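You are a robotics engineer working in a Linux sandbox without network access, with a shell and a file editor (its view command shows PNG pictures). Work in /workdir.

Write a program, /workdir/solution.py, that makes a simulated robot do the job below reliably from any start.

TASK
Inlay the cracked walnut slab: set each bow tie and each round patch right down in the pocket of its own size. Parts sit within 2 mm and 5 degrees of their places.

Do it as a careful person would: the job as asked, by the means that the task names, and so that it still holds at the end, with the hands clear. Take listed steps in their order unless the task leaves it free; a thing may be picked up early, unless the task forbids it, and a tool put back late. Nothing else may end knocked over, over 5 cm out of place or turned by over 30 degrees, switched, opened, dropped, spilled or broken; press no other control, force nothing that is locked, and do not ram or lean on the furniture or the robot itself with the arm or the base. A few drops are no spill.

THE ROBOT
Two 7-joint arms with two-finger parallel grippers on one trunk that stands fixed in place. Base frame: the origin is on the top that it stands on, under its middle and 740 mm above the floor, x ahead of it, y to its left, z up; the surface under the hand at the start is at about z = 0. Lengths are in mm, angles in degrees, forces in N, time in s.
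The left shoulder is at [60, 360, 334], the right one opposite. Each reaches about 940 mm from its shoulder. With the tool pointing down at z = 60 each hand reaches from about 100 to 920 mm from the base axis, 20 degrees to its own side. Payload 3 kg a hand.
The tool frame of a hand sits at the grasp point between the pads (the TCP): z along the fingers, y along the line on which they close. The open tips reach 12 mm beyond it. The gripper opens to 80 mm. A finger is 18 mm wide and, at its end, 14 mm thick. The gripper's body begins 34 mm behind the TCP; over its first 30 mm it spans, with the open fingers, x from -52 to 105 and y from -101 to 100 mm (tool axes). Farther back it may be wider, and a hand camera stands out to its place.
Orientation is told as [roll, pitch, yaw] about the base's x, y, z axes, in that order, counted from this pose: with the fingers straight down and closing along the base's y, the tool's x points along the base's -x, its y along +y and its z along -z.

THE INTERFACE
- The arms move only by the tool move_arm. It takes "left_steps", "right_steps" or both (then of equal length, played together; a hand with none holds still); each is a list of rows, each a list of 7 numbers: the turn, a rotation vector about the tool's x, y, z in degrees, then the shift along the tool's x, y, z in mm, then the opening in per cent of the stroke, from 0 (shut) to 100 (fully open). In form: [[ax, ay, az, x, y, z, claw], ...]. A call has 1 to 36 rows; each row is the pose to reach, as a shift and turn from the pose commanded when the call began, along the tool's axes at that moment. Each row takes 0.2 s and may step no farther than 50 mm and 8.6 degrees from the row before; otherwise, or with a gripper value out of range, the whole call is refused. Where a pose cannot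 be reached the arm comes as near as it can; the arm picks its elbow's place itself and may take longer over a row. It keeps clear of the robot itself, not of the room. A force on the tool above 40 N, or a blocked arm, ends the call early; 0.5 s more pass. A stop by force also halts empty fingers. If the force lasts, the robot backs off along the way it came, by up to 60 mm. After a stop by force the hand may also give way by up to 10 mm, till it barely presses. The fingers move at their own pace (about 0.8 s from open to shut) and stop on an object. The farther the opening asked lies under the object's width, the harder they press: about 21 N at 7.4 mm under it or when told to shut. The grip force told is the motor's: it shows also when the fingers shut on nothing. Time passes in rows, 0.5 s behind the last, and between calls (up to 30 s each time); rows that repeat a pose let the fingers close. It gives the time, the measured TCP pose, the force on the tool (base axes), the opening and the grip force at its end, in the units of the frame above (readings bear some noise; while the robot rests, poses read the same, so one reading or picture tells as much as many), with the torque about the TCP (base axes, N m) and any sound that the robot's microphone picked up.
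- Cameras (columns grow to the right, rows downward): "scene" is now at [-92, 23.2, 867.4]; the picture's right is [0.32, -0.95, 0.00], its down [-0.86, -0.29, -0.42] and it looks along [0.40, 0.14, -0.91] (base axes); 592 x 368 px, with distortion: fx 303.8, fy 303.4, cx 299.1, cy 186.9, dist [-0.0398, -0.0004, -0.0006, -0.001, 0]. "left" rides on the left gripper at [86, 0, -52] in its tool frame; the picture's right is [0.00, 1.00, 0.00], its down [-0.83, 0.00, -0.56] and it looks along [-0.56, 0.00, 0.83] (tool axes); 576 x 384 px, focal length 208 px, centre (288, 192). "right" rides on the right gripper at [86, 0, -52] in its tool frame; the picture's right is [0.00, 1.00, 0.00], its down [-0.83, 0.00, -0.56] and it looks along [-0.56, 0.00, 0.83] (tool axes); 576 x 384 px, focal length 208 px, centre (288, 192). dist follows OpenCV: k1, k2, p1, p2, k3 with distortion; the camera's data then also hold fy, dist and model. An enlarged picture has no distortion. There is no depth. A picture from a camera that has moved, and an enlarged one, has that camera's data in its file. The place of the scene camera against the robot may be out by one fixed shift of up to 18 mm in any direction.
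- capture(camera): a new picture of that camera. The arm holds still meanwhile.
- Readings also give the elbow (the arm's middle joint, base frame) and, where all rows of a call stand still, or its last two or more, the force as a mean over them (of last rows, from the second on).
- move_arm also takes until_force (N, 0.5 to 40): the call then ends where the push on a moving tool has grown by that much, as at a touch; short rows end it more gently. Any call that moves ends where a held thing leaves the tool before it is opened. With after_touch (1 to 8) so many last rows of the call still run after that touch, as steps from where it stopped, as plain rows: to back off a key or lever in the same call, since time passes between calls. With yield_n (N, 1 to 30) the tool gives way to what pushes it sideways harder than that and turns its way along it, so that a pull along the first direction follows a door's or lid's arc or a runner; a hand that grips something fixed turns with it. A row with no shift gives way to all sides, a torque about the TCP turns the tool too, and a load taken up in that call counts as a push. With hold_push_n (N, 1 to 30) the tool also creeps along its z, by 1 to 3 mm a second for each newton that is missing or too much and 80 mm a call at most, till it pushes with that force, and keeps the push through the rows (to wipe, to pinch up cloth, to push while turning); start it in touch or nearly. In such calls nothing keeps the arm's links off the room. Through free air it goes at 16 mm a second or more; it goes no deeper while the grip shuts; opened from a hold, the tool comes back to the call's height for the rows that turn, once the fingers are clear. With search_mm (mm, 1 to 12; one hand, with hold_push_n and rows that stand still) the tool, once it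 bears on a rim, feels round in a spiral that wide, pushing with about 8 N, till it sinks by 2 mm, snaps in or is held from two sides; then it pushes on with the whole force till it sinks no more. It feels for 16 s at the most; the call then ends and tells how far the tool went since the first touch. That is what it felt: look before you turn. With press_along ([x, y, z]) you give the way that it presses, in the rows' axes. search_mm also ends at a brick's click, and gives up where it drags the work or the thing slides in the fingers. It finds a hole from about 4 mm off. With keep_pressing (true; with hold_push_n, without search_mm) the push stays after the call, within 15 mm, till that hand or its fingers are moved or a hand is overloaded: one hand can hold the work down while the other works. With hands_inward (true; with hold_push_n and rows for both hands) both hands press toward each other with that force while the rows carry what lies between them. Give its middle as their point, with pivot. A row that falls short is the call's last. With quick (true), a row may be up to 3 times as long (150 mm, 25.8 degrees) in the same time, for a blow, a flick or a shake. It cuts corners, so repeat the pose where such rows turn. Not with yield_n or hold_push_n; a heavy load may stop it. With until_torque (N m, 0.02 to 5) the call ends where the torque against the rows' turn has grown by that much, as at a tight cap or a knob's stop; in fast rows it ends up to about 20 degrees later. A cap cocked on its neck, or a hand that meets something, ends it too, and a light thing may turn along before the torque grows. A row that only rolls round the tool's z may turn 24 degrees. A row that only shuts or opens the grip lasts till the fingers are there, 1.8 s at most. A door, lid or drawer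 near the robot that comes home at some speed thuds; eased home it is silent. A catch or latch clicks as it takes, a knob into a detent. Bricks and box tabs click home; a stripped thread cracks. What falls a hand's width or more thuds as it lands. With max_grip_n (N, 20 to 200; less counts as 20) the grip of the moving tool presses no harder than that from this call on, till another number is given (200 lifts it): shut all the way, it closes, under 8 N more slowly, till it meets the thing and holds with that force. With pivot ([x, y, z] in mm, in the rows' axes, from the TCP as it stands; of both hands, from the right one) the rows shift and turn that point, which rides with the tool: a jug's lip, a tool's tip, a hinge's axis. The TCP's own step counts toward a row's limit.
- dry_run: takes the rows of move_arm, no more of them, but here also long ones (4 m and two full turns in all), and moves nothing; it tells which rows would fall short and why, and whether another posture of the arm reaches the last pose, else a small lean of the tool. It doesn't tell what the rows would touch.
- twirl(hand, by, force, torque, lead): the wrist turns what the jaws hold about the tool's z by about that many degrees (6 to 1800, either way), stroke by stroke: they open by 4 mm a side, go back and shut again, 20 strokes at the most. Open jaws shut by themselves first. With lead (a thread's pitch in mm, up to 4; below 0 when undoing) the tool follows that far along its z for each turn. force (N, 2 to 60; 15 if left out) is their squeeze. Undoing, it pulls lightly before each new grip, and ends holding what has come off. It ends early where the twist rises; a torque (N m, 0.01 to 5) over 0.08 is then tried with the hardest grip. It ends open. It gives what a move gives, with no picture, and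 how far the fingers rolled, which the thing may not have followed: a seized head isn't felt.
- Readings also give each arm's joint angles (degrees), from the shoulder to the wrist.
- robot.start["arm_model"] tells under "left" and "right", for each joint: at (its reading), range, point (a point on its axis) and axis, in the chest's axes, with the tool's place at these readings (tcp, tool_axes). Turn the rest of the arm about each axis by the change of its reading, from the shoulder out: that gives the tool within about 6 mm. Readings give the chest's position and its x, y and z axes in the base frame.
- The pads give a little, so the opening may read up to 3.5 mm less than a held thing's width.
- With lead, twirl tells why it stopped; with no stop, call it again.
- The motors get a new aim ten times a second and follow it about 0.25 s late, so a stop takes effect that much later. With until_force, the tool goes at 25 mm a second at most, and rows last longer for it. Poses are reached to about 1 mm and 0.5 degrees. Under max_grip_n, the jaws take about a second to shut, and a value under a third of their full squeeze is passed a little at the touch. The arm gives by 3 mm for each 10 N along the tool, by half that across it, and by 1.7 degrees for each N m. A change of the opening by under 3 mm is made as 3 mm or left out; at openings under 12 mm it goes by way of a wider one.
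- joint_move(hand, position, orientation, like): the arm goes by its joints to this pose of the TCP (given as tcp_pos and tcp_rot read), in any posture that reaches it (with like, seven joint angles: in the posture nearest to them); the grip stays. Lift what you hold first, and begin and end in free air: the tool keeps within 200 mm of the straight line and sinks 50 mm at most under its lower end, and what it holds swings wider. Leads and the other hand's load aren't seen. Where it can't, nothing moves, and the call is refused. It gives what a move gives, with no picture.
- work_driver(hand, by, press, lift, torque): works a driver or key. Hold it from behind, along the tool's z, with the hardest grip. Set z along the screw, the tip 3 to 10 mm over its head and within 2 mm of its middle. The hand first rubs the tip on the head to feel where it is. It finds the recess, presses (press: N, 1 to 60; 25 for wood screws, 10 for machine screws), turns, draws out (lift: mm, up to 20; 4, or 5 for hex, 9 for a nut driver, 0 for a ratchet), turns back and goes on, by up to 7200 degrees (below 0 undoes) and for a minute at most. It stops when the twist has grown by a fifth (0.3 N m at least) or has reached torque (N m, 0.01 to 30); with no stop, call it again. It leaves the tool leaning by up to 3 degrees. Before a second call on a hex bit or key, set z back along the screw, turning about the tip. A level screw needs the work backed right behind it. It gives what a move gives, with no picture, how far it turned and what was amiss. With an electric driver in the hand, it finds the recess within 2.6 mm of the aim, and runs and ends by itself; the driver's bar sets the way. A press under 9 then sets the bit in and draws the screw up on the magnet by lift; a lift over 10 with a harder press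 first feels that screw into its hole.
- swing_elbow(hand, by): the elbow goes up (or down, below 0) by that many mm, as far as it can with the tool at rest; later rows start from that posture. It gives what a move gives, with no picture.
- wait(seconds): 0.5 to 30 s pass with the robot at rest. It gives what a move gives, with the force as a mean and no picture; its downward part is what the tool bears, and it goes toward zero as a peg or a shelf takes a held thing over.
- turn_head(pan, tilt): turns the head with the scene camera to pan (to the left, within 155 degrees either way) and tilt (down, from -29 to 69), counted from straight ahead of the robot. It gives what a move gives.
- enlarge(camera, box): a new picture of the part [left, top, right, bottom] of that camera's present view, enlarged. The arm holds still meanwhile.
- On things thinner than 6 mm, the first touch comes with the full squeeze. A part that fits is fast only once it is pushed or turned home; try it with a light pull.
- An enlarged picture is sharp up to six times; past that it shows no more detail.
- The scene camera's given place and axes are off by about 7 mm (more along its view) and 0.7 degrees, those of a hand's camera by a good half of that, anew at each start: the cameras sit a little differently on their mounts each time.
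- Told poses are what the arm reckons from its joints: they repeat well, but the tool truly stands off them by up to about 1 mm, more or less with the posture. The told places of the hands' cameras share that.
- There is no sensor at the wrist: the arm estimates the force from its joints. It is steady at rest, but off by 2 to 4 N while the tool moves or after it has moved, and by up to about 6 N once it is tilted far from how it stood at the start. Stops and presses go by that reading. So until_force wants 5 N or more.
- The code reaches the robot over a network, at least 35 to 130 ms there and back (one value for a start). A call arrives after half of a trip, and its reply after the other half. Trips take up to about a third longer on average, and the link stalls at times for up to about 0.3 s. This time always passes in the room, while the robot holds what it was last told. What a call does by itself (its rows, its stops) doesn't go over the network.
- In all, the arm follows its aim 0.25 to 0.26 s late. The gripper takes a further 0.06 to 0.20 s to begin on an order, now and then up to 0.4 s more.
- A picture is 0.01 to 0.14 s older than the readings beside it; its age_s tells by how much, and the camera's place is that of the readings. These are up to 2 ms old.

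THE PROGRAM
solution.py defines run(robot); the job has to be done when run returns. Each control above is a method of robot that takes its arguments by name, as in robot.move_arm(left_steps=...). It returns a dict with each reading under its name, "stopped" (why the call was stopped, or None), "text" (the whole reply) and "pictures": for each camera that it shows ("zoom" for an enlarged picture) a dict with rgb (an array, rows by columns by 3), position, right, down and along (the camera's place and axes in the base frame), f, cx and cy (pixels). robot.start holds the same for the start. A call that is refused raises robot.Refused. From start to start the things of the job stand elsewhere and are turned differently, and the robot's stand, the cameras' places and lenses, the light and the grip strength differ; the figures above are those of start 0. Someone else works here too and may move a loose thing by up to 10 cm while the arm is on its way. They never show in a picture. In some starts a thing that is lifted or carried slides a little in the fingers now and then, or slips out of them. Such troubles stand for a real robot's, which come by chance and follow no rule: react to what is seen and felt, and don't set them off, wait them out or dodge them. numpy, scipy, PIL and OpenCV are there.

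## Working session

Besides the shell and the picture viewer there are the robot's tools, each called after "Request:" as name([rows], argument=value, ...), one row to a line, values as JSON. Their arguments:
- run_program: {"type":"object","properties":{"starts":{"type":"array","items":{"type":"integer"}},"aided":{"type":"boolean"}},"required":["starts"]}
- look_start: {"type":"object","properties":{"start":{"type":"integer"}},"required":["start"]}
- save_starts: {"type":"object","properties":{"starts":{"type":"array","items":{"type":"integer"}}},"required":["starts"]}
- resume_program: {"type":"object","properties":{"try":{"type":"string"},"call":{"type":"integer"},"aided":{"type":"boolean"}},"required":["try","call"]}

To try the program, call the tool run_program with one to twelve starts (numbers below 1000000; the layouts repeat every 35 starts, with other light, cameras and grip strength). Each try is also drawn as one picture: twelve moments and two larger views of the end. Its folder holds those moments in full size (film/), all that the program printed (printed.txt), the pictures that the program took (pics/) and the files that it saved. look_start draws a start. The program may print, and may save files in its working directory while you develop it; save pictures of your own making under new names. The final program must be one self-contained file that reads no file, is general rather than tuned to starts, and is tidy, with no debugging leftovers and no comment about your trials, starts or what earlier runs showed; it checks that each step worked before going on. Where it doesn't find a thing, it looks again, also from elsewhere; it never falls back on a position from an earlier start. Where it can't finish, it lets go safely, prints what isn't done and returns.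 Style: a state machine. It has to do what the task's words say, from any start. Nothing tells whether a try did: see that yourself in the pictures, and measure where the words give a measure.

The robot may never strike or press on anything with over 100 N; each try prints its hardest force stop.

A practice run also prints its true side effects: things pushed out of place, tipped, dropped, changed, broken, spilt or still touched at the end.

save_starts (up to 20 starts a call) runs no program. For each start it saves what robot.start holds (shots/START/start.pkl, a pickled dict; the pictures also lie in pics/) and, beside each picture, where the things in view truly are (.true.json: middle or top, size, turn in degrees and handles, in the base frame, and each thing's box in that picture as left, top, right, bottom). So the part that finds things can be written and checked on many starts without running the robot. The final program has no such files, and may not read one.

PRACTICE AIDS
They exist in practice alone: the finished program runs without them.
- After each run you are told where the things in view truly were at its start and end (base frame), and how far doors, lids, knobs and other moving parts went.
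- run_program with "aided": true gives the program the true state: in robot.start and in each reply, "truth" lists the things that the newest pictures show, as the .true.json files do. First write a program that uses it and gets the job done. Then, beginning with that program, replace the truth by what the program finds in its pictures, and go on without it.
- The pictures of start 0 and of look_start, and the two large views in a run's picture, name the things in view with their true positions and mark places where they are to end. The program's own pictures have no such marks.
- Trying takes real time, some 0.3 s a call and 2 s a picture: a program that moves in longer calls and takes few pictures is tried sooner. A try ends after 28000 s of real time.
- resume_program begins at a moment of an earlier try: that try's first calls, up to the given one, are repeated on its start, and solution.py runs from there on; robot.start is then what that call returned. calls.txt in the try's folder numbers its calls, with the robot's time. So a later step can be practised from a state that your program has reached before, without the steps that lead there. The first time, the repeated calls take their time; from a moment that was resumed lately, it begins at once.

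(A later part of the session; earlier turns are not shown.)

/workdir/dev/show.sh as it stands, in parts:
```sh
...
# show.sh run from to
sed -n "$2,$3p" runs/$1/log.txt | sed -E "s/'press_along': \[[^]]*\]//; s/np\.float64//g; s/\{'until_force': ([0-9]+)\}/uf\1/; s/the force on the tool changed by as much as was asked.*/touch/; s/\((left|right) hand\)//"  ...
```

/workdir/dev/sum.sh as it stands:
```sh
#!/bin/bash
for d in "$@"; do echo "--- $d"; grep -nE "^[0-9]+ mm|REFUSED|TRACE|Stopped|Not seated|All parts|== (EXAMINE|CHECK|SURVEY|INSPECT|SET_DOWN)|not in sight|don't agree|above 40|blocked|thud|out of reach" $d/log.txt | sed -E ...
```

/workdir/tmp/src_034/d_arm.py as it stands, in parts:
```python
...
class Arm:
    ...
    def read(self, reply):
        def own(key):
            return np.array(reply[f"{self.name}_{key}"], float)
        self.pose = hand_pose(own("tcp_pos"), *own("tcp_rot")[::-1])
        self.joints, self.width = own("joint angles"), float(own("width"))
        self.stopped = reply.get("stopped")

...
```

Request:
run_program(starts=[78,79,80,81,82,83,85,86,87,88,89,90])

```text
start 78: the program ran to its end; ended at 727 s after 522 calls; force stops 0; side effects: none; picture: runs/034_start78/film.png
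truly, at the start (base frame, mm): maple bow tie middle [324.0, -499.0, 11.0], turned -94.0 degrees; maple bow tie middle [169.0, 135.0, 11.0], turned -96.0 degrees; maple bow tie middle [388.0, 167.0, 11.0], turned -71.0 degrees; maple bow tie middle [490.0, -467.0, 11.0], turned -119.0 degrees; maple bow tie middle [190.0, -357.0, 11.0], turned -80.0 degrees; maple bow tie middle [555.0, 152.0, 11.0], turned -60.0 degrees; maple bow tie middle [309.0, 179.0, 11.0], turned -72.0 degrees; maple bow tie middle [393.0, -449.0, 11.0], turned -101.0 degrees; round red patch middle [227.0, 223.0, 11.0], turned -78.0 degrees; round red patch middle [241.0, -525.0, 11.0], turned -8.0 degrees; round red patch middle [454.0, -548.0, 11.0], turned 2.0 degrees; round red patch middle [362.0, 280.0, 11.0], turned 84.0 degrees; round red patch middle [317.0, 308.0, 11.0], turned -3.0 degrees; leaflet middle [638.0, -115.0, 133.0], turned -93.0 degrees; cracked walnut slab middle [360.0, -140.0, 21.0], turned -90.0 degrees
truly, at the end (base frame, mm): maple bow tie middle [354.0, 57.0, 40.0], turned 4.0 degrees; maple bow tie middle [366.0, -2.0, 40.0], turned -8.0 degrees; maple bow tie middle [369.0, -58.0, 40.0], turned 7.0 degrees; maple bow tie middle [374.0, -112.0, 40.0], turned -5.0 degrees; maple bow tie middle [389.0, -218.0, 40.0], turned -12.0 degrees; maple bow tie middle [387.0, -166.0, 40.0], turned -170.0 degrees; maple bow tie middle [386.0, -316.0, 40.0], turned 165.0 degrees; maple bow tie middle [384.0, -268.0, 40.0], turned 8.0 degrees; round red patch middle [282.0, -10.0, 40.0], turned 152.0 degrees; round red patch middle [434.0, -275.0, 40.0], turned 143.0 degrees; round red patch middle [292.0, -190.0, 40.0], turned 62.0 degrees; round red patch middle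 [290.0, -330.0, 40.0], turned -6.0 degrees; round red patch middle [443.0, -35.0, 40.0], turned -2.0 degrees; short red strip middle [352.0, 647.0, 10.0], turned 0.0 degrees; short walnut rail middle [342.0, 690.0, 10.0], turned 0.0 degrees

start 79: the program ran to its end; ended at 795 s after 574 calls; force stops 1, the hardest at 40 N; side effects: none; picture: runs/034_start79/film.png
truly, at the start (base frame, mm): maple bow tie middle [325.0, -453.0, 11.0], turned -84.0 degrees; maple bow tie middle [157.0, 83.0, 11.0], turned -102.0 degrees; maple bow tie middle [387.0, 187.0, 11.0], turned -90.0 degrees; maple bow tie middle [439.0, -488.0, 11.0], turned -90.0 degrees; maple bow tie middle [189.0, -425.0, 11.0], turned -108.0 degrees; maple bow tie middle [463.0, 163.0, 11.0], turned -84.0 degrees; maple bow tie middle [293.0, 146.0, 11.0], turned -170.0 degrees; maple bow tie middle [480.0, -438.0, 11.0], turned -96.0 degrees; round red patch middle [238.0, 204.0, 11.0], turned -119.0 degrees; round red patch middle [237.0, -507.0, 11.0], turned -11.0 degrees; round red patch middle [388.0, -526.0, 11.0], turned 42.0 degrees; round red patch middle [291.0, 201.0, 11.0], turned 36.0 degrees; round red patch middle [297.0, 305.0, 11.0], turned -97.0 degrees; leaflet middle [626.0, -195.0, 133.0], turned -96.0 degrees; cracked walnut slab middle [360.0, -140.0, 21.0], turned -90.0 degrees
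truly, at the end (base frame, mm): maple bow tie middle [354.0, 57.0, 40.0], turned 4.0 degrees; maple bow tie middle [366.0, -2.0, 40.0], turned -8.0 degrees; maple bow tie middle [369.0, -58.0, 40.0], turned 7.0 degrees; maple bow tie middle [374.0, -112.0, 40.0], turned -5.0 degrees; maple bow tie middle [388.0, -218.0, 40.0], turned -12.0 degrees; maple bow tie middle [387.0, -166.0, 40.0], turned -170.0 degrees; maple bow tie middle [386.0, -316.0, 40.0], turned 165.0 degrees; maple bow tie middle [384.0, -268.0, 40.0], turned 8.0 degrees; round red patch middle [282.0, -10.0, 40.0], turned 61.0 degrees; round red patch middle [434.0, -275.0, 40.0], turned -71.0 degrees; round red patch middle [292.0, -190.0, 40.0], turned 162.0 degrees; round red patch middle [443.0, -35.0, 40.0], turned 6.0 degrees; round red patch middle [290.0, -330.0, 40.0], turned 173.0 degrees; short red strip middle [352.0, 647.0, 10.0], turned 0.0 degrees; short walnut rail middle [342.0, 690.0, 10.0], turned 0.0 degrees

start 80: the program ran to its end; ended at 673 s after 473 calls; force stops 0; side effects: none; picture: runs/034_start80/film.png
truly, at the start (base frame, mm): maple bow tie middle [314.0, -165.0, 11.0], turned 86.0 degrees; maple bow tie middle [375.0, 469.0, 11.0], turned -91.0 degrees; maple bow tie middle [527.0, -215.0, 11.0], turned -166.0 degrees; maple bow tie middle [151.0, -30.0, 11.0], turned -88.0 degrees; maple bow tie middle [440.0, 478.0, 11.0], turned -96.0 degrees; maple bow tie middle [327.0, 489.0, 11.0], turned -104.0 degrees; maple bow tie middle [433.0, -141.0, 11.0], turned -86.0 degrees; round red patch middle [296.0, 591.0, 11.0], turned -98.0 degrees; round red patch middle [155.0, -195.0, 11.0], turned -81.0 degrees; round red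 patch middle [389.0, -146.0, 11.0], turned 24.0 degrees; round red patch middle [502.0, 580.0, 11.0], turned 99.0 degrees; leaflet middle [678.0, 108.0, 133.0], turned -90.0 degrees
truly, at the end (base frame, mm): maple bow tie middle [354.0, 357.0, 40.0], turned 4.0 degrees; maple bow tie middle [366.0, 298.0, 40.0], turned 172.0 degrees; maple bow tie middle [369.0, 242.0, 40.0], turned 7.0 degrees; maple bow tie middle [374.0, 188.0, 40.0], turned -5.0 degrees; maple bow tie middle [388.0, 82.0, 40.0], turned 168.0 degrees; maple bow tie middle [387.0, 134.0, 40.0], turned -170.0 degrees; maple bow tie middle [384.0, 32.0, 40.0], turned 8.0 degrees; maple bow tie middle [386.0, -16.0, 40.0], turned 165.0 degrees; round red patch middle [282.0, 290.0, 40.0], turned 172.0 degrees; round red patch middle [434.0, 25.0, 40.0], turned -111.0 degrees; round red patch middle [292.0, 110.0, 40.0], turned 114.0 degrees; round red patch middle [290.0, -30.0, 40.0], turned 39.0 degrees; round red patch middle [443.0, 265.0, 40.0], turned -96.0 degrees

start 81: the program ran to its end; ended at 864 s after 609 calls; force stops 1, the hardest at 74 N; side effects: none; picture: runs/034_start81/film.png
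truly, at the start (base frame, mm): maple bow tie middle [80.0, 77.0, 11.0], turned -77.0 degrees; maple bow tie middle [326.0, 133.0, 11.0], turned -86.0 degrees; maple bow tie middle [543.0, -466.0, 11.0], turned -19.0 degrees; maple bow tie middle [380.0, 148.0, 11.0], turned -97.0 degrees; maple bow tie middle [232.0, 100.0, 11.0], turned -86.0 degrees; maple bow tie middle [383.0, -519.0, 11.0], turned 168.0 degrees; round red patch middle [207.0, 212.0, 11.0], turned -68.0 degrees; round red patch middle [442.0, -523.0, 11.0], turned 44.0 degrees; round red patch middle [329.0, 213.0, 11.0], turned 77.0 degrees; round red patch middle [279.0, 152.0, 11.0], turned 96.0 degrees; leaflet middle [592.0, -158.0, 133.0], turned -88.0 degrees; cracked walnut slab middle [310.0, -190.0, 21.0], turned -90.0 degrees
truly, at the end (base frame, mm): maple bow tie middle [303.0, 5.0, 40.0], turned 4.0 degrees; maple bow tie middle [316.0, -54.0, 40.0], turned -8.0 degrees; maple bow tie middle [323.0, -164.0, 40.0], turned 175.0 degrees; maple bow tie middle [319.0, -110.0, 40.0], turned -173.0 degrees; maple bow tie middle [337.0, -218.0, 40.0], turned 10.0 degrees; maple bow tie middle [338.0, -270.0, 40.0], turned 168.0 degrees; maple bow tie middle [336.0, -368.0, 40.0], turned -15.0 degrees; maple bow tie middle [333.0, -320.0, 40.0], turned -172.0 degrees; round red patch middle [232.0, -62.0, 40.0], turned -102.0 degrees; round red patch middle [384.0, -327.0, 40.0], turned 134.0 degrees; round red patch middle [242.0, -242.0, 40.0], turned 45.0 degrees; round red patch middle [240.0, -382.0, 40.0], turned 136.0 degrees; round red patch middle [393.0, -87.0, 40.0], turned -114.0 degrees; foot holder middle [457.0, 760.0, 11.0], turned -90.0 degrees

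start 82: the program ran to its end; ended at 745 s after 516 calls; force stops 0; side effects: none; picture: runs/034_start82/film.png
truly, at the start (base frame, mm): maple bow tie middle [321.0, -172.0, 11.0], turned -79.0 degrees; maple bow tie middle [403.0, 488.0, 11.0], turned -93.0 degrees; maple bow tie middle [512.0, -149.0, 11.0], turned -117.0 degrees; maple bow tie middle [182.0, -161.0, 11.0], turned -149.0 degrees; maple bow tie middle [453.0, 483.0, 11.0], turned -92.0 degrees; maple bow tie middle [315.0, 467.0, 11.0], turned -78.0 degrees; maple bow tie middle [430.0, -151.0, 11.0], turned -101.0 degrees; round red patch middle [313.0, 592.0, 11.0], turned -59.0 degrees; round red patch middle [251.0, -230.0, 11.0], turned -11.0 degrees; round red patch middle [439.0, -256.0, 11.0], turned 43.0 degrees; round red patch middle [294.0, 525.0, 11.0], turned 87.0 degrees; leaflet middle [642.0, 276.0, 133.0], turned -82.0 degrees; cracked walnut slab middle [360.0, 160.0, 21.0], turned -90.0 degrees
truly, at the end (base frame, mm): maple bow tie middle [354.0, 357.0, 40.0], turned -176.0 degrees; maple bow tie middle [366.0, 298.0, 40.0], turned -8.0 degrees; maple bow tie middle [370.0, 242.0, 40.0], turned 7.0 degrees; maple bow tie middle [374.0, 188.0, 40.0], turned -5.0 degrees; maple bow tie middle [388.0, 82.0, 40.0], turned -12.0 degrees; maple bow tie middle [387.0, 134.0, 40.0], turned 10.0 degrees; maple bow tie middle [386.0, -16.0, 40.0], turned 165.0 degrees; maple bow tie middle [384.0, 32.0, 40.0], turned -172.0 degrees; round red patch middle [282.0, 290.0, 40.0], turned 92.0 degrees; round red patch middle [434.0, 25.0, 40.0], turned 139.0 degrees; round red patch middle [292.0, 110.0, 40.0], turned 13.0 degrees; round red patch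 middle [290.0, -30.0, 40.0], turned -122.0 degrees; round red patch middle [443.0, 265.0, 40.0], turned 151.0 degrees

start 83: the program ran to its end; ended at 694 s after 494 calls; force stops 0; side effects: none; picture: runs/034_start83/film.png
truly, at the start (base frame, mm): maple bow tie middle [280.0, -535.0, 11.0], turned -108.0 degrees; maple bow tie middle [127.0, 71.0, 11.0], turned -83.0 degrees; maple bow tie middle [343.0, 111.0, 11.0], turned -88.0 degrees; maple bow tie middle [423.0, -513.0, 11.0], turned -76.0 degrees; maple bow tie middle [451.0, 137.0, 11.0], turned -115.0 degrees; maple bow tie middle [276.0, 116.0, 11.0], turned -104.0 degrees; maple bow tie middle [368.0, -482.0, 11.0], turned -80.0 degrees; round red patch middle [240.0, 228.0, 11.0], turned -119.0 degrees; round red patch middle [362.0, -569.0, 11.0], turned 24.0 degrees; round red patch middle [401.0, 240.0, 11.0], turned 96.0 degrees; round red patch middle [54.0, 181.0, 11.0], turned 161.0 degrees; leaflet middle [614.0, -160.0, 133.0], turned -91.0 degrees; cracked walnut slab middle [310.0, -190.0, 21.0], turned -90.0 degrees
truly, at the end (base frame, mm): maple bow tie middle [304.0, 7.0, 40.0], turned 4.0 degrees; maple bow tie middle [316.0, -52.0, 40.0], turned -8.0 degrees; maple bow tie middle [324.0, -162.0, 40.0], turned -5.0 degrees; maple bow tie middle [319.0, -108.0, 40.0], turned 7.0 degrees; maple bow tie middle [339.0, -268.0, 40.0], turned 168.0 degrees; maple bow tie middle [337.0, -216.0, 40.0], turned 10.0 degrees; maple bow tie middle [336.0, -366.0, 40.0], turned -15.0 degrees; maple bow tie middle [334.0, -318.0, 40.0], turned -172.0 degrees; round red patch middle [232.0, -60.0, 40.0], turned 31.0 degrees; round red patch middle [384.0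, -325.0, 40.0], turned 119.0 degrees; round red patch middle [242.0, -240.0, 40.0], turned -6.0 degrees; round red patch middle [240.0, -380.0, 40.0], turned 127.0 degrees; round red patch middle [393.0, -85.0, 40.0], turned -79.0 degrees; foot holder middle [457.0, 760.0, 11.0], turned -90.0 degrees

start 85: the program ran to its end; ended at 713 s after 500 calls; force stops 1, the hardest at 40 N; side effects: none; picture: runs/034_start85/film.png
truly, at the start (base frame, mm): maple bow tie middle [280.0, -509.0, 11.0], turned -73.0 degrees; maple bow tie middle [117.0, 121.0, 11.0], turned -96.0 degrees; maple bow tie middle [221.0, 161.0, 11.0], turned -85.0 degrees; maple bow tie middle [430.0, -496.0, 11.0], turned -89.0 degrees; maple bow tie middle [467.0, 99.0, 11.0], turned -95.0 degrees; maple bow tie middle [356.0, 135.0, 11.0], turned -78.0 degrees; maple bow tie middle [347.0, -504.0, 11.0], turned -92.0 degrees; round red patch middle [276.0, 204.0, 11.0], turned -76.0 degrees; round red patch middle [263.0, -595.0, 11.0], turned -65.0 degrees; round red patch middle [409.0, -602.0, 11.0], turned 42.0 degrees; round red patch middle [467.0, 225.0, 11.0], turned 42.0 degrees; round red patch middle [65.0, 185.0, 11.0], turned -162.0 degrees; leaflet middle [614.0, -206.0, 133.0], turned -90.0 degrees; cracked walnut slab middle [310.0, -190.0, 21.0], turned -90.0 degrees
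truly, at the end (base frame, mm): maple bow tie middle [304.0, 7.0, 40.0], turned -176.0 degrees; maple bow tie middle [316.0, -52.0, 40.0], turned 172.0 degrees; maple bow tie middle [319.0, -108.0, 40.0], turned 7.0 degrees; maple bow tie middle [324.0, -162.0, 40.0], turned -5.0 degrees; maple bow tie middle [337.0, -216.0, 40.0], turned -170.0 degrees; maple bow tie middle [339.0, -268.0, 40.0], turned 168.0 degrees; maple bow tie middle [336.0, -366.0, 40.0], turned -15.0 degrees; maple bow tie middle [334.0, -318.0, 40.0], turned 8.0 degrees; round red patch middle [232.0, -60.0, 40.0], turned -76.0 degrees; round red patch middle [384.0, -325.0, 40.0], turned -5.0 degrees; round red patch middle [242.0, -240.0, 40.0], turned 102.0 degrees; round red patch middle [240.0, -380.0, 40.0], turned -108.0 degrees; round red patch middle [393.0, -85.0, 40.0], turned -73.0 degrees; foot holder middle [457.0, 760.0, 11.0], turned -90.0 degrees

start 86: the program ran to its end; ended at 659 s after 468 calls; force stops 0; side effects: none; picture: runs/034_start86/film.png
truly, at the start (base frame, mm): maple bow tie middle [321.0, -160.0, 11.0], turned -88.0 degrees; maple bow tie middle [387.0, 481.0, 11.0], turned -102.0 degrees; maple bow tie middle [465.0, -143.0, 11.0], turned -93.0 degrees; maple bow tie middle [182.0, -116.0, 11.0], turned -78.0 degrees; maple bow tie middle [546.0, 435.0, 11.0], turned -106.0 degrees; maple bow tie middle [326.0, 447.0, 11.0], turned -94.0 degrees; maple bow tie middle [376.0, -151.0, 11.0], turned -117.0 degrees; round red patch middle [298.0, 531.0, 11.0], turned -77.0 degrees; round red patch middle [248.0, -224.0, 11.0], turned -53.0 degrees; round red patch middle [399.0, -214.0, 11.0], turned -19.0 degrees;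 round red patch middle [495.0, 497.0, 11.0], turned 68.0 degrees; leaflet middle [670.0, 47.0, 133.0], turned -91.0 degrees; cracked walnut slab middle [360.0, 160.0, 21.0], turned -90.0 degrees
truly, at the end (base frame, mm):

start 87: the program ran to its end; ended at 722 s after 544 calls; force stops 0; side effects: none; picture: runs/034_start87/film.png
truly, at the start (base frame, mm): maple bow tie middle [325.0, -207.0, 11.0], turned -73.0 degrees; maple bow tie middle [379.0, 495.0, 11.0], turned -91.0 degrees; maple bow tie middle [478.0, -145.0, 11.0], turned -134.0 degrees; maple bow tie middle [183.0, -111.0, 11.0], turned -98.0 degrees; maple bow tie middle [434.0, 515.0, 11.0], turned -85.0 degrees; maple bow tie middle [325.0, 483.0, 11.0], turned -99.0 degrees; maple bow tie middle [404.0, -145.0, 11.0], turned -101.0 degrees; round red patch middle [326.0, 581.0, 11.0], turned -118.0 degrees; round red patch middle [181.0, -220.0, 11.0], turned -21.0 degrees; round red patch middle [445.0, -227.0, 11.0], turned 42.0 degrees; round red patch middle [514.0, 556.0, 11.0], turned 44.0 degrees; round red patch middle [277.0, 458.0, 11.0], turned 3.0 degrees; leaflet middle [646.0, 196.0, 133.0], turned -99.0 degrees; cracked walnut slab middle [360.0, 160.0, 21.0], turned -90.0 degrees
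truly, at the end (base frame, mm): maple bow tie middle [354.0, 357.0, 40.0], turned 4.0 degrees; maple bow tie middle [366.0, 298.0, 40.0], turned -8.0 degrees; maple bow tie middle [370.0, 242.0, 40.0], turned 7.0 degrees; maple bow tie middle [374.0, 188.0, 40.0], turned 175.0 degrees; maple bow tie middle [387.0, 134.0, 40.0], turned -170.0 degrees; maple bow tie middle [388.0, 82.0, 40.0], turned 168.0 degrees; maple bow tie middle [384.0, 32.0, 40.0], turned -172.0 degrees; maple bow tie middle [386.0, -16.0, 40.0], turned 165.0 degrees; round red patch middle [282.0, 290.0, 40.0], turned -28.0 degrees; round red patch middle [434.0, 25.0, 40.0], turned -51.0 degrees; round red patch middle [292.0, 110.0, 40.0], turned 12.0 degrees; round red patch middle [290.0, -30.0, 40.0], turned 45.0 degrees; round red patch middle [443.0, 265.0, 40.0], turned 33.0 degrees

start 88: the program ran to its end; ended at 712 s after 510 calls; force stops 0; side effects: none; picture: runs/034_start88/film.png
truly, at the start (base frame, mm): maple bow tie middle [274.0, -563.0, 11.0], turned -92.0 degrees; maple bow tie middle [141.0, 143.0, 11.0], turned -101.0 degrees; maple bow tie middle [322.0, 117.0, 11.0], turned -84.0 degrees; maple bow tie middle [438.0, -534.0, 11.0], turned -98.0 degrees; maple bow tie middle [392.0, 107.0, 11.0], turned -83.0 degrees; maple bow tie middle [198.0, 110.0, 11.0], turned -114.0 degrees; maple bow tie middle [356.0, -495.0, 11.0], turned -62.0 degrees; round red patch middle [228.0, 196.0, 11.0], turned -91.0 degrees; round red patch middle [363.0, 253.0, 11.0], turned 37.0 degrees; round red patch middle [218.0, 277.0, 11.0], turned 27.0 degrees; leaflet middle [590.0, -147.0, 133.0], turned -95.0 degrees; cracked walnut slab middle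 [310.0, -190.0, 21.0], turned -90.0 degrees
truly, at the end (base frame, mm): maple bow tie middle [304.0, 7.0, 40.0], turned 4.0 degrees; maple bow tie middle [316.0, -52.0, 40.0], turned 172.0 degrees; maple bow tie middle [324.0, -162.0, 40.0], turned -5.0 degrees; maple bow tie middle [319.0, -108.0, 40.0], turned -173.0 degrees; maple bow tie middle [338.0, -268.0, 40.0], turned 168.0 degrees; maple bow tie middle [337.0, -216.0, 40.0], turned -170.0 degrees; maple bow tie middle [336.0, -366.0, 40.0], turned -15.0 degrees; maple bow tie middle [333.0, -318.0, 40.0], turned 8.0 degrees; round red patch middle [232.0, -60.0, 40.0], turned -61.0 degrees; round red patch middle [384.0, -325.0, 40.0], turned 107.0 degrees; round red patch middle [242.0, -240.0, 40.0], turned 0.0 degrees; round red patch middle [240.0, -380.0, 40.0], turned 98.0 degrees; round red patch middle [393.0, -85.0, 40.0], turned 116.0 degrees; foot holder middle [457.0, 760.0, 11.0], turned -90.0 degrees

start 89: the program ran to its end; ended at 786 s after 529 calls; force stops 0; side effects: none; picture: runs/034_start89/film.png
truly, at the start (base frame, mm): maple bow tie middle [261.0, -246.0, 11.0], turned -80.0 degrees; maple bow tie middle [332.0, 441.0, 11.0], turned -70.0 degrees; maple bow tie middle [397.0, -192.0, 11.0], turned -98.0 degrees; maple bow tie middle [137.0, -192.0, 11.0], turned -58.0 degrees; maple bow tie middle [405.0, 455.0, 11.0], turned -107.0 degrees; maple bow tie middle [274.0, 408.0, 11.0], turned -82.0 degrees; maple bow tie middle [322.0, -184.0, 11.0], turned -109.0 degrees; round red patch middle [284.0, 519.0, 11.0], turned -7.0 degrees; round red patch middle [292.0, -377.0, 11.0], turned 36.0 degrees; round red patch middle [400.0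, -292.0, 11.0], turned -16.0 degrees; round red patch middle [423.0, 517.0, 11.0], turned 55.0 degrees; round red patch middle [313.0, 571.0, 11.0], turned -13.0 degrees; leaflet middle [586.0, 204.0, 133.0], turned -87.0 degrees; cracked walnut slab middle [310.0, 110.0, 21.0], turned -90.0 degrees
truly, at the end (base frame, mm): maple bow tie middle [304.0, 307.0, 40.0], turned 4.0 degrees; maple bow tie middle [316.0, 248.0, 40.0], turned 172.0 degrees; maple bow tie middle [319.0, 192.0, 40.0], turned 7.0 degrees; maple bow tie middle [324.0, 138.0, 40.0], turned 175.0 degrees; maple bow tie middle [337.0, 84.0, 40.0], turned 10.0 degrees; maple bow tie middle [338.0, 32.0, 40.0], turned -12.0 degrees; maple bow tie middle [336.0, -66.0, 40.0], turned 165.0 degrees; maple bow tie middle [334.0, -18.0, 40.0], turned -172.0 degrees; round red patch middle [232.0, 240.0, 40.0], turned 23.0 degrees; round red patch middle [384.0, -25.0, 40.0], turned -54.0 degrees; round red patch middle [242.0, 60.0, 40.0], turned -136.0 degrees; round red patch middle [240.0, -80.0, 40.0], turned -154.0 degrees; round red patch middle [393.0, 215.0, 40.0], turned -43.0 degrees

start 90: the program ran to its end; ended at 686 s after 486 calls; force stops 0; side effects: none; picture: runs/034_start90/film.png
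truly, at the start (base frame, mm): maple bow tie middle [337.0, -517.0, 11.0], turned -85.0 degrees; maple bow tie middle [158.0, 139.0, 11.0], turned -74.0 degrees; maple bow tie middle [393.0, 191.0, 11.0], turned -65.0 degrees; maple bow tie middle [552.0, -345.0, 11.0], turned -109.0 degrees; maple bow tie middle [482.0, 200.0, 11.0], turned -75.0 degrees; maple bow tie middle [330.0, 203.0, 11.0], turned -117.0 degrees; maple bow tie middle [441.0, -446.0, 11.0], turned -103.0 degrees; round red patch middle [313.0, 286.0, 11.0], turned -63.0 degrees; round red patch middle [504.0, -534.0, 11.0], turned 13.0 degrees; round red patch middle [385.0, 279.0, 11.0], turned 66.0 degrees; round red patch middle [239.0, 327.0, 11.0], turned -59.0 degrees; leaflet middle [637.0, -73.0, 133.0], turned -92.0 degrees; cracked walnut slab middle [360.0, -140.0, 21.0], turned -90.0 degrees
truly, at the end (base frame, mm): maple bow tie middle [354.0, 57.0, 40.0], turned 4.0 degrees; maple bow tie middle [366.0, -2.0, 40.0], turned -8.0 degrees; maple bow tie middle [374.0, -112.0, 40.0], turned -5.0 degrees; maple bow tie middle [369.0, -58.0, 40.0], turned 7.0 degrees; maple bow tie middle [388.0, -218.0, 40.0], turned -12.0 degrees; maple bow tie middle [387.0, -166.0, 40.0], turned -170.0 degrees; maple bow tie middle [386.0, -316.0, 40.0], turned 165.0 degrees; maple bow tie middle [384.0, -268.0, 40.0], turned -172.0 degrees; round red patch middle [282.0, -10.0, 40.0], turned -93.0 degrees; round red patch middle [434.0, -275.0, 40.0], turned -149.0 degrees; round red patch middle [292.0, -190.0, 40.0], turned -47.0 degrees; round red patch middle [443.0, -35.0, 40.0], turned -84.0 degrees; round red patch middle [290.0, -330.0, 40.0], turned -118.0 degrees; short red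 strip middle [352.0, 647.0, 10.0], turned 0.0 degrees; short walnut rail middle [342.0, 690.0, 10.0], turned 0.0 degrees
```

```bash
cd /workdir; for s in 81 79 85; do n=$(grep -n "stops so far" runs/034_start$s/log.txt | head -1 | cut -d: -f1); echo "--- $s line $n"; sed -n $((n-9)),$((n+3))p runs/034_start$s/log.txt | sed -E "s/'press_along': \[[^]]*\]//; s/the commanded pose.*//" | cut -c1-290; done
```

```text
--- 81 line 803
#542 t771.3 move_ l  [327.8, 212.6, 24.4] [0.2, -15.0, 150.1] F [0.1, -1.4, 3.5] w 19.0 q [29, 14, 0, 161, 0, 21, -181] 
#543 t772.5 move_ l  [337.3, 208.6, 65.2] [-0.4, -14.9, 149.7] F [0.4, -0.4, 0.4] w 19.0 q [29, 5, 0, 161, -2, 29, -180] 
#544 enlarge left pic87
  fit measure_in_hand [336.8 209.1  51.7] -0.6 seen 0.56 agree 1.0
  inhand [ 2.8 -0.1 13.2] [-0.263  0.005 -0.965]
== CARRY ('round', 20)
#545 t774.8 joint l  [337.6, 208.9, 95.2] [-0.4, -15.2, 149.8] F [0.1, -0.9, 0.3] w 19.0 q [28, -1, 0, 161, -1, 35, -180] 
  OFF 4 mm 28 deg [   1.   -1.   28.  161.   -0.   35. -181.]
#546 t776.8 joint l  [354.4, 124.7, 80.0] [-6.9, -16.3, 150.9] F [-0.9, -0.9, 0.2] w 19.0 q [28, 10, 11, 148, -9, 39, -163] 
#547 t778.1 joint l  [349.0, 35.5, 68.9] [-12.1, -15.4, 153.1] F [-0.2, 0.3, 5.7] w 19.2 q [30, 20, 18, 136, -17, 45, -146] ['stops so far: 1, the hardest at 74 N', 'stopped (left hand): the force on the tool passed its limit at 74 N (the readings are from after the stop); th']
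#548 t779.3 wait r {'seconds': 0.6} [489.6, -619.9, 429.7] [0.2, 0.2, -29.9] F [-1.2, 1.4, -1.4] w 0.0 q [-33, -11, 1, 116, 0, 75, -2] ['stops so far: 1, the hardest at 74 N']
#549 t781.6 move_ l {'until_force': 15} [349.4, 36.0, 92.5] [-12.1, -15.4, 153.2] F [-0.6, -0.1, 1.5] w 19.2 q [30, 17, 19, 136, -15, 48, -148] ['stops so far: 1, the hardest at 74 N']
#550 t783.0 joint l  [324.2, -16.6, 115.8] [-12.2, -15.4, 153.2] F [0.2, -0.3, 1.5] w 19.2 q [33, 17, 23, 131, -12, 54, -143] ['stops so far: 1, the hardest at 74 N']
--- 79 line 542
#360 t500.3 move_ r  [384.3, -266.7, 81.9] [-0.6, 0.1, 8.3] F [-0.5, -1.1, -0.6] w 10.8 q [3, 1, 12, 167, -4, 12, 11] 
#361 t501.4 move_ r {'until_force': 12} [385.0, -267.9, 68.8] [-0.2, 0.0, 7.8] F [-1.2, -0.5, -0.5] w 10.8 q [3, 5, 11, 166, -7, 9, 13] 
#362 t502.7 move_ r {'until_force': 7} [385.2, -267.6, 63.0] [-0.2, -0.1, 7.8] F [-1.5, -0.3, 0.9] w 10.8 q [4, 6, 10, 166, -10, 8, 15] ['stopped in row 4 (right hand): the force on the tool changed by as much as was asked; 
#363 t506.1 move_ r {'hold_push_n': 11, , 'search_mm': 1.5} [384.3, -267.6, 53.2] [-0.2, -0.1, 8.0] F [-0.6, -0.2, -0.2] w 10.8 q [5, 9, 7, 165, -13, 6, 18] ['the right tool went since the first touch: [-0.8, 0.1, -9.4]', 'stopped in row 3 (right hand): it sank and bears again, or is held 
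#364 t507.3 wait r {'seconds': 0.6} [384.3, -267.5, 53.2] [-0.2, -0.1, 8.0] F [-0.9, -0.8, -0.2] w 10.8 q [5, 9, 7, 165, -13, 6, 18] 
#365 t508.4 move_ r  [384.3, -267.5, 53.1] [-0.2, -0.1, 8.0] F [-0.7, -0.8, -0.5] w 20.8 q [5, 9, 7, 165, -13, 6, 18] 
#366 t509.4 move_ r  [384.2, -267.5, 78.3] [-0.2, -0.1, 8.0] F [-1.0, -0.5, -1.6] w 20.8 q [1, 2, 14, 167, -4, 11, 11] 
== PRESS ('tie', 48)
#367 t510.7 move_ r  [384.2, -267.5, 78.7] [-0.2, -0.1, 8.0] F [-1.5, -0.2, -1.5] w 0.0 q [1, 2, 14, 167, -4, 11, 11] 
#368 t513.4 move_ r {'until_force': 8} [385.2, -267.0, 62.4] [-0.2, -0.1, 8.0] F [-2.4, -0.7, -0.3] w 1.1 q [3, 6, 11, 166, -10, 8, 15] ['stops so far: 1, the hardest at 40 N', 'stopped in row 11 (right hand): the force on the tool passed its limit at 40 N (the readings are from after th']
#369 t514.4 move_ r  [384.5, -267.2, 93.8] [-0.2, -0.1, 8.0] F [-0.5, -0.7, -0.7] w 0.0 q [1, -2, 15, 167, 1, 14, 7] ['stops so far: 1, the hardest at 40 N']
== CHOOSE ('tie', 48)
  way right [239.3, 204.1, 23.4, -180.0] tilt 0 cost 2 w 35 51 taker None
--- 85 line 216
== INSERT ('tie', 72)
#145 t216.7 move_ r  [325.7, -161.3, 82.4] [0.0, 0.3, -4.9] F [0.2, -2.4, 0.0] w 14.7 q [3, 1, 33, 168, -1, 12, 42] 
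#146 t217.8 move_ r {'until_force': 12} [325.2, -161.5, 69.5] [0.4, 0.2, -5.4] F [0.0, -1.0, 0.1] w 14.7 q [4, 5, 29, 167, -12, 9, 50] 
#147 t219.6 move_ r {'until_force': 7} [324.9, -161.9, 52.7] [0.0, 0.2, -5.0] F [-1.8, -1.9, 0.1] w 14.7 q [12, 9, 18, 166, -25, 6, 60] ['stopped in row 5 (right hand): the force on the tool changed by as much as was asked; 
#148 t220.8 wait r {'seconds': 0.6} [324.9, -161.9, 52.7] [0.0, 0.2, -5.1] F [-1.8, -1.9, 0.3] w 14.7 q [11, 9, 18, 166, -25, 6, 60] 
#149 t222.0 move_ r  [324.8, -161.9, 52.6] [0.0, -0.1, -5.1] F [-1.0, -1.2, 0.2] w 24.7 q [13, 9, 17, 166, -26, 6, 61] 
#150 t223.2 move_ r  [325.3, -162.1, 78.8] [0.1, -0.1, -5.1] F [0.0, -1.3, 0.1] w 24.7 q [4, 2, 31, 168, -5, 11, 45] 
== PRESS ('tie', 72)
#151 t224.4 move_ r  [325.2, -162.1, 78.8] [0.0, -0.1, -5.1] F [0.0, -1.2, -0.1] w 0.0 q [4, 2, 31, 168, -5, 11, 45] 
#152 t227.0 move_ r {'until_force': 8} [324.0, -162.4, 62.1] [0.0, -0.1, -5.0] F [-0.9, -1.1, 2.3] w 0.0 q [8, 6, 23, 167, -20, 8, 56] ['stops so far: 1, the hardest at 40 N', 'stopped in row 11 (right hand): the force on the tool passed its limit at 40 N (the readings are from after th']
#153 t228.0 move_ r  [324.0, -162.4, 93.8] [0.1, -0.1, -5.0] F [-0.7, -0.7, 0.4] w 0.0 q [4, -3, 35, 168, 7, 14, 37] ['stops so far: 1, the hardest at 40 N']
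== CHOOSE ('tie', 72)
  way right [218.5, 161.0, 23.6, 95.1] tilt 0 cost 37 w 15.5 31.5 taker None
```

```bash
cd /workdir; grep -l "passed its limit" runs/*/log.txt | tr '\n' ' '; echo; cat > dev/s3.py <<'EOF'
import glob,re,sys,numpy as np
rows=[];N=0
for f in sorted(sum([glob.glob(f'/workdir/runs/{g}/log.txt') for g in sys.argv[1:]],[])):
    L=open(f).read().split('\n'); st=''
    for n,l in enumerate(L):
        if l.startswith('== '): st=l.split()[1]
        N+=' joint ' in l
        m=re.match(r'  OFF (\d+) mm (\d+) deg \[(.*)\]',l)
        if m:
            q=[float(x) for x in m[3].split()]; more=' joint ' in L[n+1] and L[n+1].split()[3]==L[n-1].split()[3] or 'OFF' in L[n+1]
            rows.append((more,st,int(m[1]),int(m[2]),q[1],q[5],f.split('/')[-2],n+1))
print(N,'joint moves',len(rows),'off',sum(r[0] for r in rows),'with hops to follow')
print('q2 of all',np.percentile([abs(r[4]) for r in rows],[50,75,90,95]))
for r in rows:
    if r[0] and (r[1] in('CARRY','SET_DOWN','APPROACH') or abs(r[4])>4): print(r[1:],end=' ')
EOF
python3 dev/s3.py "028_*" "033_*" "034_*"; dev/sum.sh runs/034_* | grep -v "^---" | sed -E 's/[0-9]+:(SURVEY |INSPECT|All parts are seated.)\|//g' | cut -c1-330
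```

```text
runs/014_start4/log.txt runs/018_start11/log.txt runs/018_start13/log.txt runs/018_start15/log.txt runs/022_start14/log.txt runs/022_start18/log.txt runs/022_start26/log.txt runs/023_start44/log.txt runs/023_start62/log.txt runs/023_start68/log.txt runs/033_start69/log.txt runs/034_start79/log.txt runs/034_start81/log.txt runs/034_start85/log.txt 
8023 joint moves 152 off 99 with hops to follow
q2 of all [ 1.   13.   28.6  72.25]
('CARRY', 1, 21, 0.0, 19.0, '028_start48', 267) ('CARRY', 16, 4, 75.0, 66.0, '028_start48', 645) ('CARRY', 4, 23, -1.0, 31.0, '028_start49', 473) ('CARRY', 3, 26, 1.0, 16.0, '028_start50', 194) ('SET_DOWN', 2, 18, 1.0, 23.0, '028_start50', 334) ('APPROACH', 4, 21, 1.0, 12.0, '028_start50', 534) ('CARRY', 2, 22, 1.0, 19.0, '028_start53', 244) ('APPROACH', 2, 21, 1.0, 25.0, '028_start53', 441) ('CARRY', 2, 17, 1.0, 23.0, '028_start53', 457) ('APPROACH', 1, 21, 0.0, 21.0, '028_start53', 616) ('APPROACH', 1, 16, -0.0, 27.0, '028_start54', 577) ('APPROACH', 2, 21, 1.0, -27.0, '028_start54', 619) ('CARRY', 5, 20, -2.0, 22.0, '028_start54', 759) ('CARRY', 4, 20, 1.0, 16.0, '028_start54', 806) ('APPROACH', 3, 16, 2.0, 33.0, '028_start56', 142) ('APPROACH', 3, 20, -1.0, 32.0, '028_start57', 400) ('CARRY', 17, 4, 19.0, 29.0, '028_start58', 105) ('APPROACH', 3, 15, -2.0, 29.0, '028_start58', 563) ('CARRY', 3, 19, -1.0, 11.0, '028_start58', 579) ('APPROACH', 2, 19, 1.0, 19.0, '028_start59', 154) ('APPROACH', 4, 19, 2.0, 54.0, '028_start59', 305) ('SET_DOWN', 1, 16, -1.0, 31.0, '028_start59', 366) ('CARRY', 1, 20, 1.0, 23.0, '028_start59', 664) ('APPROACH', 4, 17, -2.0, 35.0, '028_start60', 327) ('APPROACH', 16, 9, 31.0, -13.0, '028_start60', 337) ('CARRY', 24, 12, 16.0, -12.0, '028_start61', 680) ('CARRY', 20, 10, 9.0, -8.0, '028_start64', 605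) ('CARRY', 3, 16, -1.0, 9.0, '028_start64', 609) ('CARRY', 4, 23, 1.0, 3.0, '028_start64', 652) ('APPROACH', 3, 16, 2.0, 58.0, '033_start65', 142) ('CARRY', 4, 21, -1.0, 11.0, '033_start65', 593) ('SET_DOWN', 1, 23, 0.0, 59.0, '033_start66', 154) ('EXAMINE', 34, 5, -86.0, 98.0, '033_start69', 385) ('EXAMINE', 24, 4, -91.0, 99.0, '033_start69', 387) ('EXAMINE', 21, 3, -80.0, 94.0, '033_start69', 392) ('EXAMINE', 32, 5, -70.0, 91.0, '033_start69', 394) ('CARRY', 25, 12, -2.0, -18.0, '033_start69', 587) ('CARRY', 2, 19, 1.0, 23.0, '033_start70', 254) ('CARRY', 4, 18, -1.0, 7.0, '033_start70', 504) ('APPROACH', 1, 17, 1.0, 61.0, '033_start72', 174) ('CARRY', 2, 17, -1.0, 21.0, '033_start72', 573) ('APPROACH', 17, 3, 76.0, 70.0, '033_start72', 653) ('APPROACH', 3, 18, 1.0, 11.0, '033_start73', 623) ('CARRY', 4, 23, 2.0, -4.0, '033_start73', 642) ('APPROACH', 3, 16, 1.0, 23.0, '033_start75', 450) ('CARRY', 4, 23, 1.0, 11.0, '033_start76', 162) ('APPROACH', 3, 19, -2.0, 56.0, '033_start77', 325) ('CARRY', 3, 16, 1.0, 16.0, '033_start77', 670) ('CARRY', 18, 9, 13.0, -10.0, '033_start84', 702) ('SET_DOWN', 3, 17, 1.0, 23.0, '034_start78', 353) ('CALIBRATE', 16, 3, -35.0, 93.0, '034_start79', 52) ('CALIBRATE', 17, 4, -25.0, 58.0, '034_start79', 62) ('CARRY', 16, 5, 16.0, 21.0, '034_start79', 111) ('CARRY', 18, 5, 23.0, 31.0, '034_start79', 113) ('SET_DOWN', 3, 23, 1.0, 23.0, '034_start79', 369) ('CARRY', 1, 21, -0.0, 18.0, '034_start79', 522) ('APPROACH', 15, 3, 30.0, 36.0, '034_start79', 677) ('CARRY', 2, 16, 1.0, 23.0, '034_start81', 111) ('SET_DOWN', 2, 22, 1.0, 23.0, '034_start81', 337) ('SET_DOWN', 3, 29, 1.0, 23.0, '034_start81', 339) ('SET_DOWN', 4, 37, 1.0, 23.0, '034_start81', 341) ('CARRY', 19, 4, 21.0, -17.0, '034_start81', 753) ('CARRY', 4, 28, -1.0, 35.0, '034_start81',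 801) ('CARRY', 18, 5, 15.0, 20.0, '034_start82', 492) ('CARRY', 15, 3, 24.0, 32.0, '034_start82', 494) ('CARRY', 15, 4, 23.0, 26.0, '034_start83', 446) ('CARRY', 16, 4, 81.0, 81.0, '034_start83', 636) ('CARRY', 15, 3, 29.0, 33.0, '034_start85', 470) ('APPROACH', 2, 17, 1.0, 12.0, '034_start85', 537) ('APPROACH', 20, 3, -37.0, 43.0, '034_start85', 621) ('CARRY', 3, 16, 2.0, 11.0, '034_start86', 166) ('CARRY', 16, 4, 24.0, 32.0, '034_start86', 420) ('CARRY', 28, 10, 19.0, -29.0, '034_start86', 467) ('CARRY', 18, 5, 19.0, 29.0, '034_start87', 564) ('CARRY', 2, 21, 1.0, 12.0, '034_start87', 789) ('SET_DOWN', 2, 16, 1.0, 65.0, '034_start88', 333) ('CARRY', 3, 21, 1.0, 23.0, '034_start88', 467) ('CARRY', 3, 20, -1.0, 9.0, '034_start88', 554) ('APPROACH', 1, 19, 0.0, 22.0, '034_start88', 579) ('CARRY', 16, 3, 22.0, 31.0, '034_start89', 299) ('CARRY', 2, 16, 1.0, 15.0, '034_start89', 745) ('APPROACH', 4, 26, -1.0, 18.0, '034_start90', 206) 271:SET_DOWN|343:SET_DOWN|523:35 mm round patch: slipped out of the fingers|
257:72 mm bow tie: slipped out of the fingers|267:EXAMINE|363:SET_DOWN|400:60 mm bow tie: no longer where it was|696:20 mm round patch: slipped out of the fingers|705:EXAMINE|794:SET_DOWN|813:20 mm round patch: has shifted|
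332:SET_DOWN|
102:#78 REF it found no way there; no|152:SET_DOWN|199:84 mm bow tie: slipped out of the fingers|208:EXAMINE|330:SET_DOWN|467:SET_DOWN|597:48 mm bow tie: slipped out of the fingers|
163:SET_DOWN|376:SET_DOWN|
418:48 mm bow tie: no longer where it was|628:#429 REF it found no way there; no|630:20 mm round patch: no way to the pocket|632:#431 REF it found no way there; no|
102:#76 REF it found no way there; no|329:SET_DOWN|
643:20 mm round patch: slipped out of the fingers|
159:SET_DOWN|197:84 mm bow tie: slipped out of the fingers|280:72 mm bow tie: slipped out of the fingers|289:EXAMINE|494:SET_DOWN|497:48 mm bow tie: slipped out of the fingers|785:#520 REF it found no way there; no|
327:SET_DOWN|650:#446 REF it found no way there; no|652:20 mm round patch: no way to the pocket|655:#449 REF it found no way there; no|657:20 mm round patch: no way to the pocket|
162:SET_DOWN|339:SET_DOWN|409:SET_DOWN|521:#361 REF it found no way there; no|
219:SET_DOWN|329:SET_DOWN|
```

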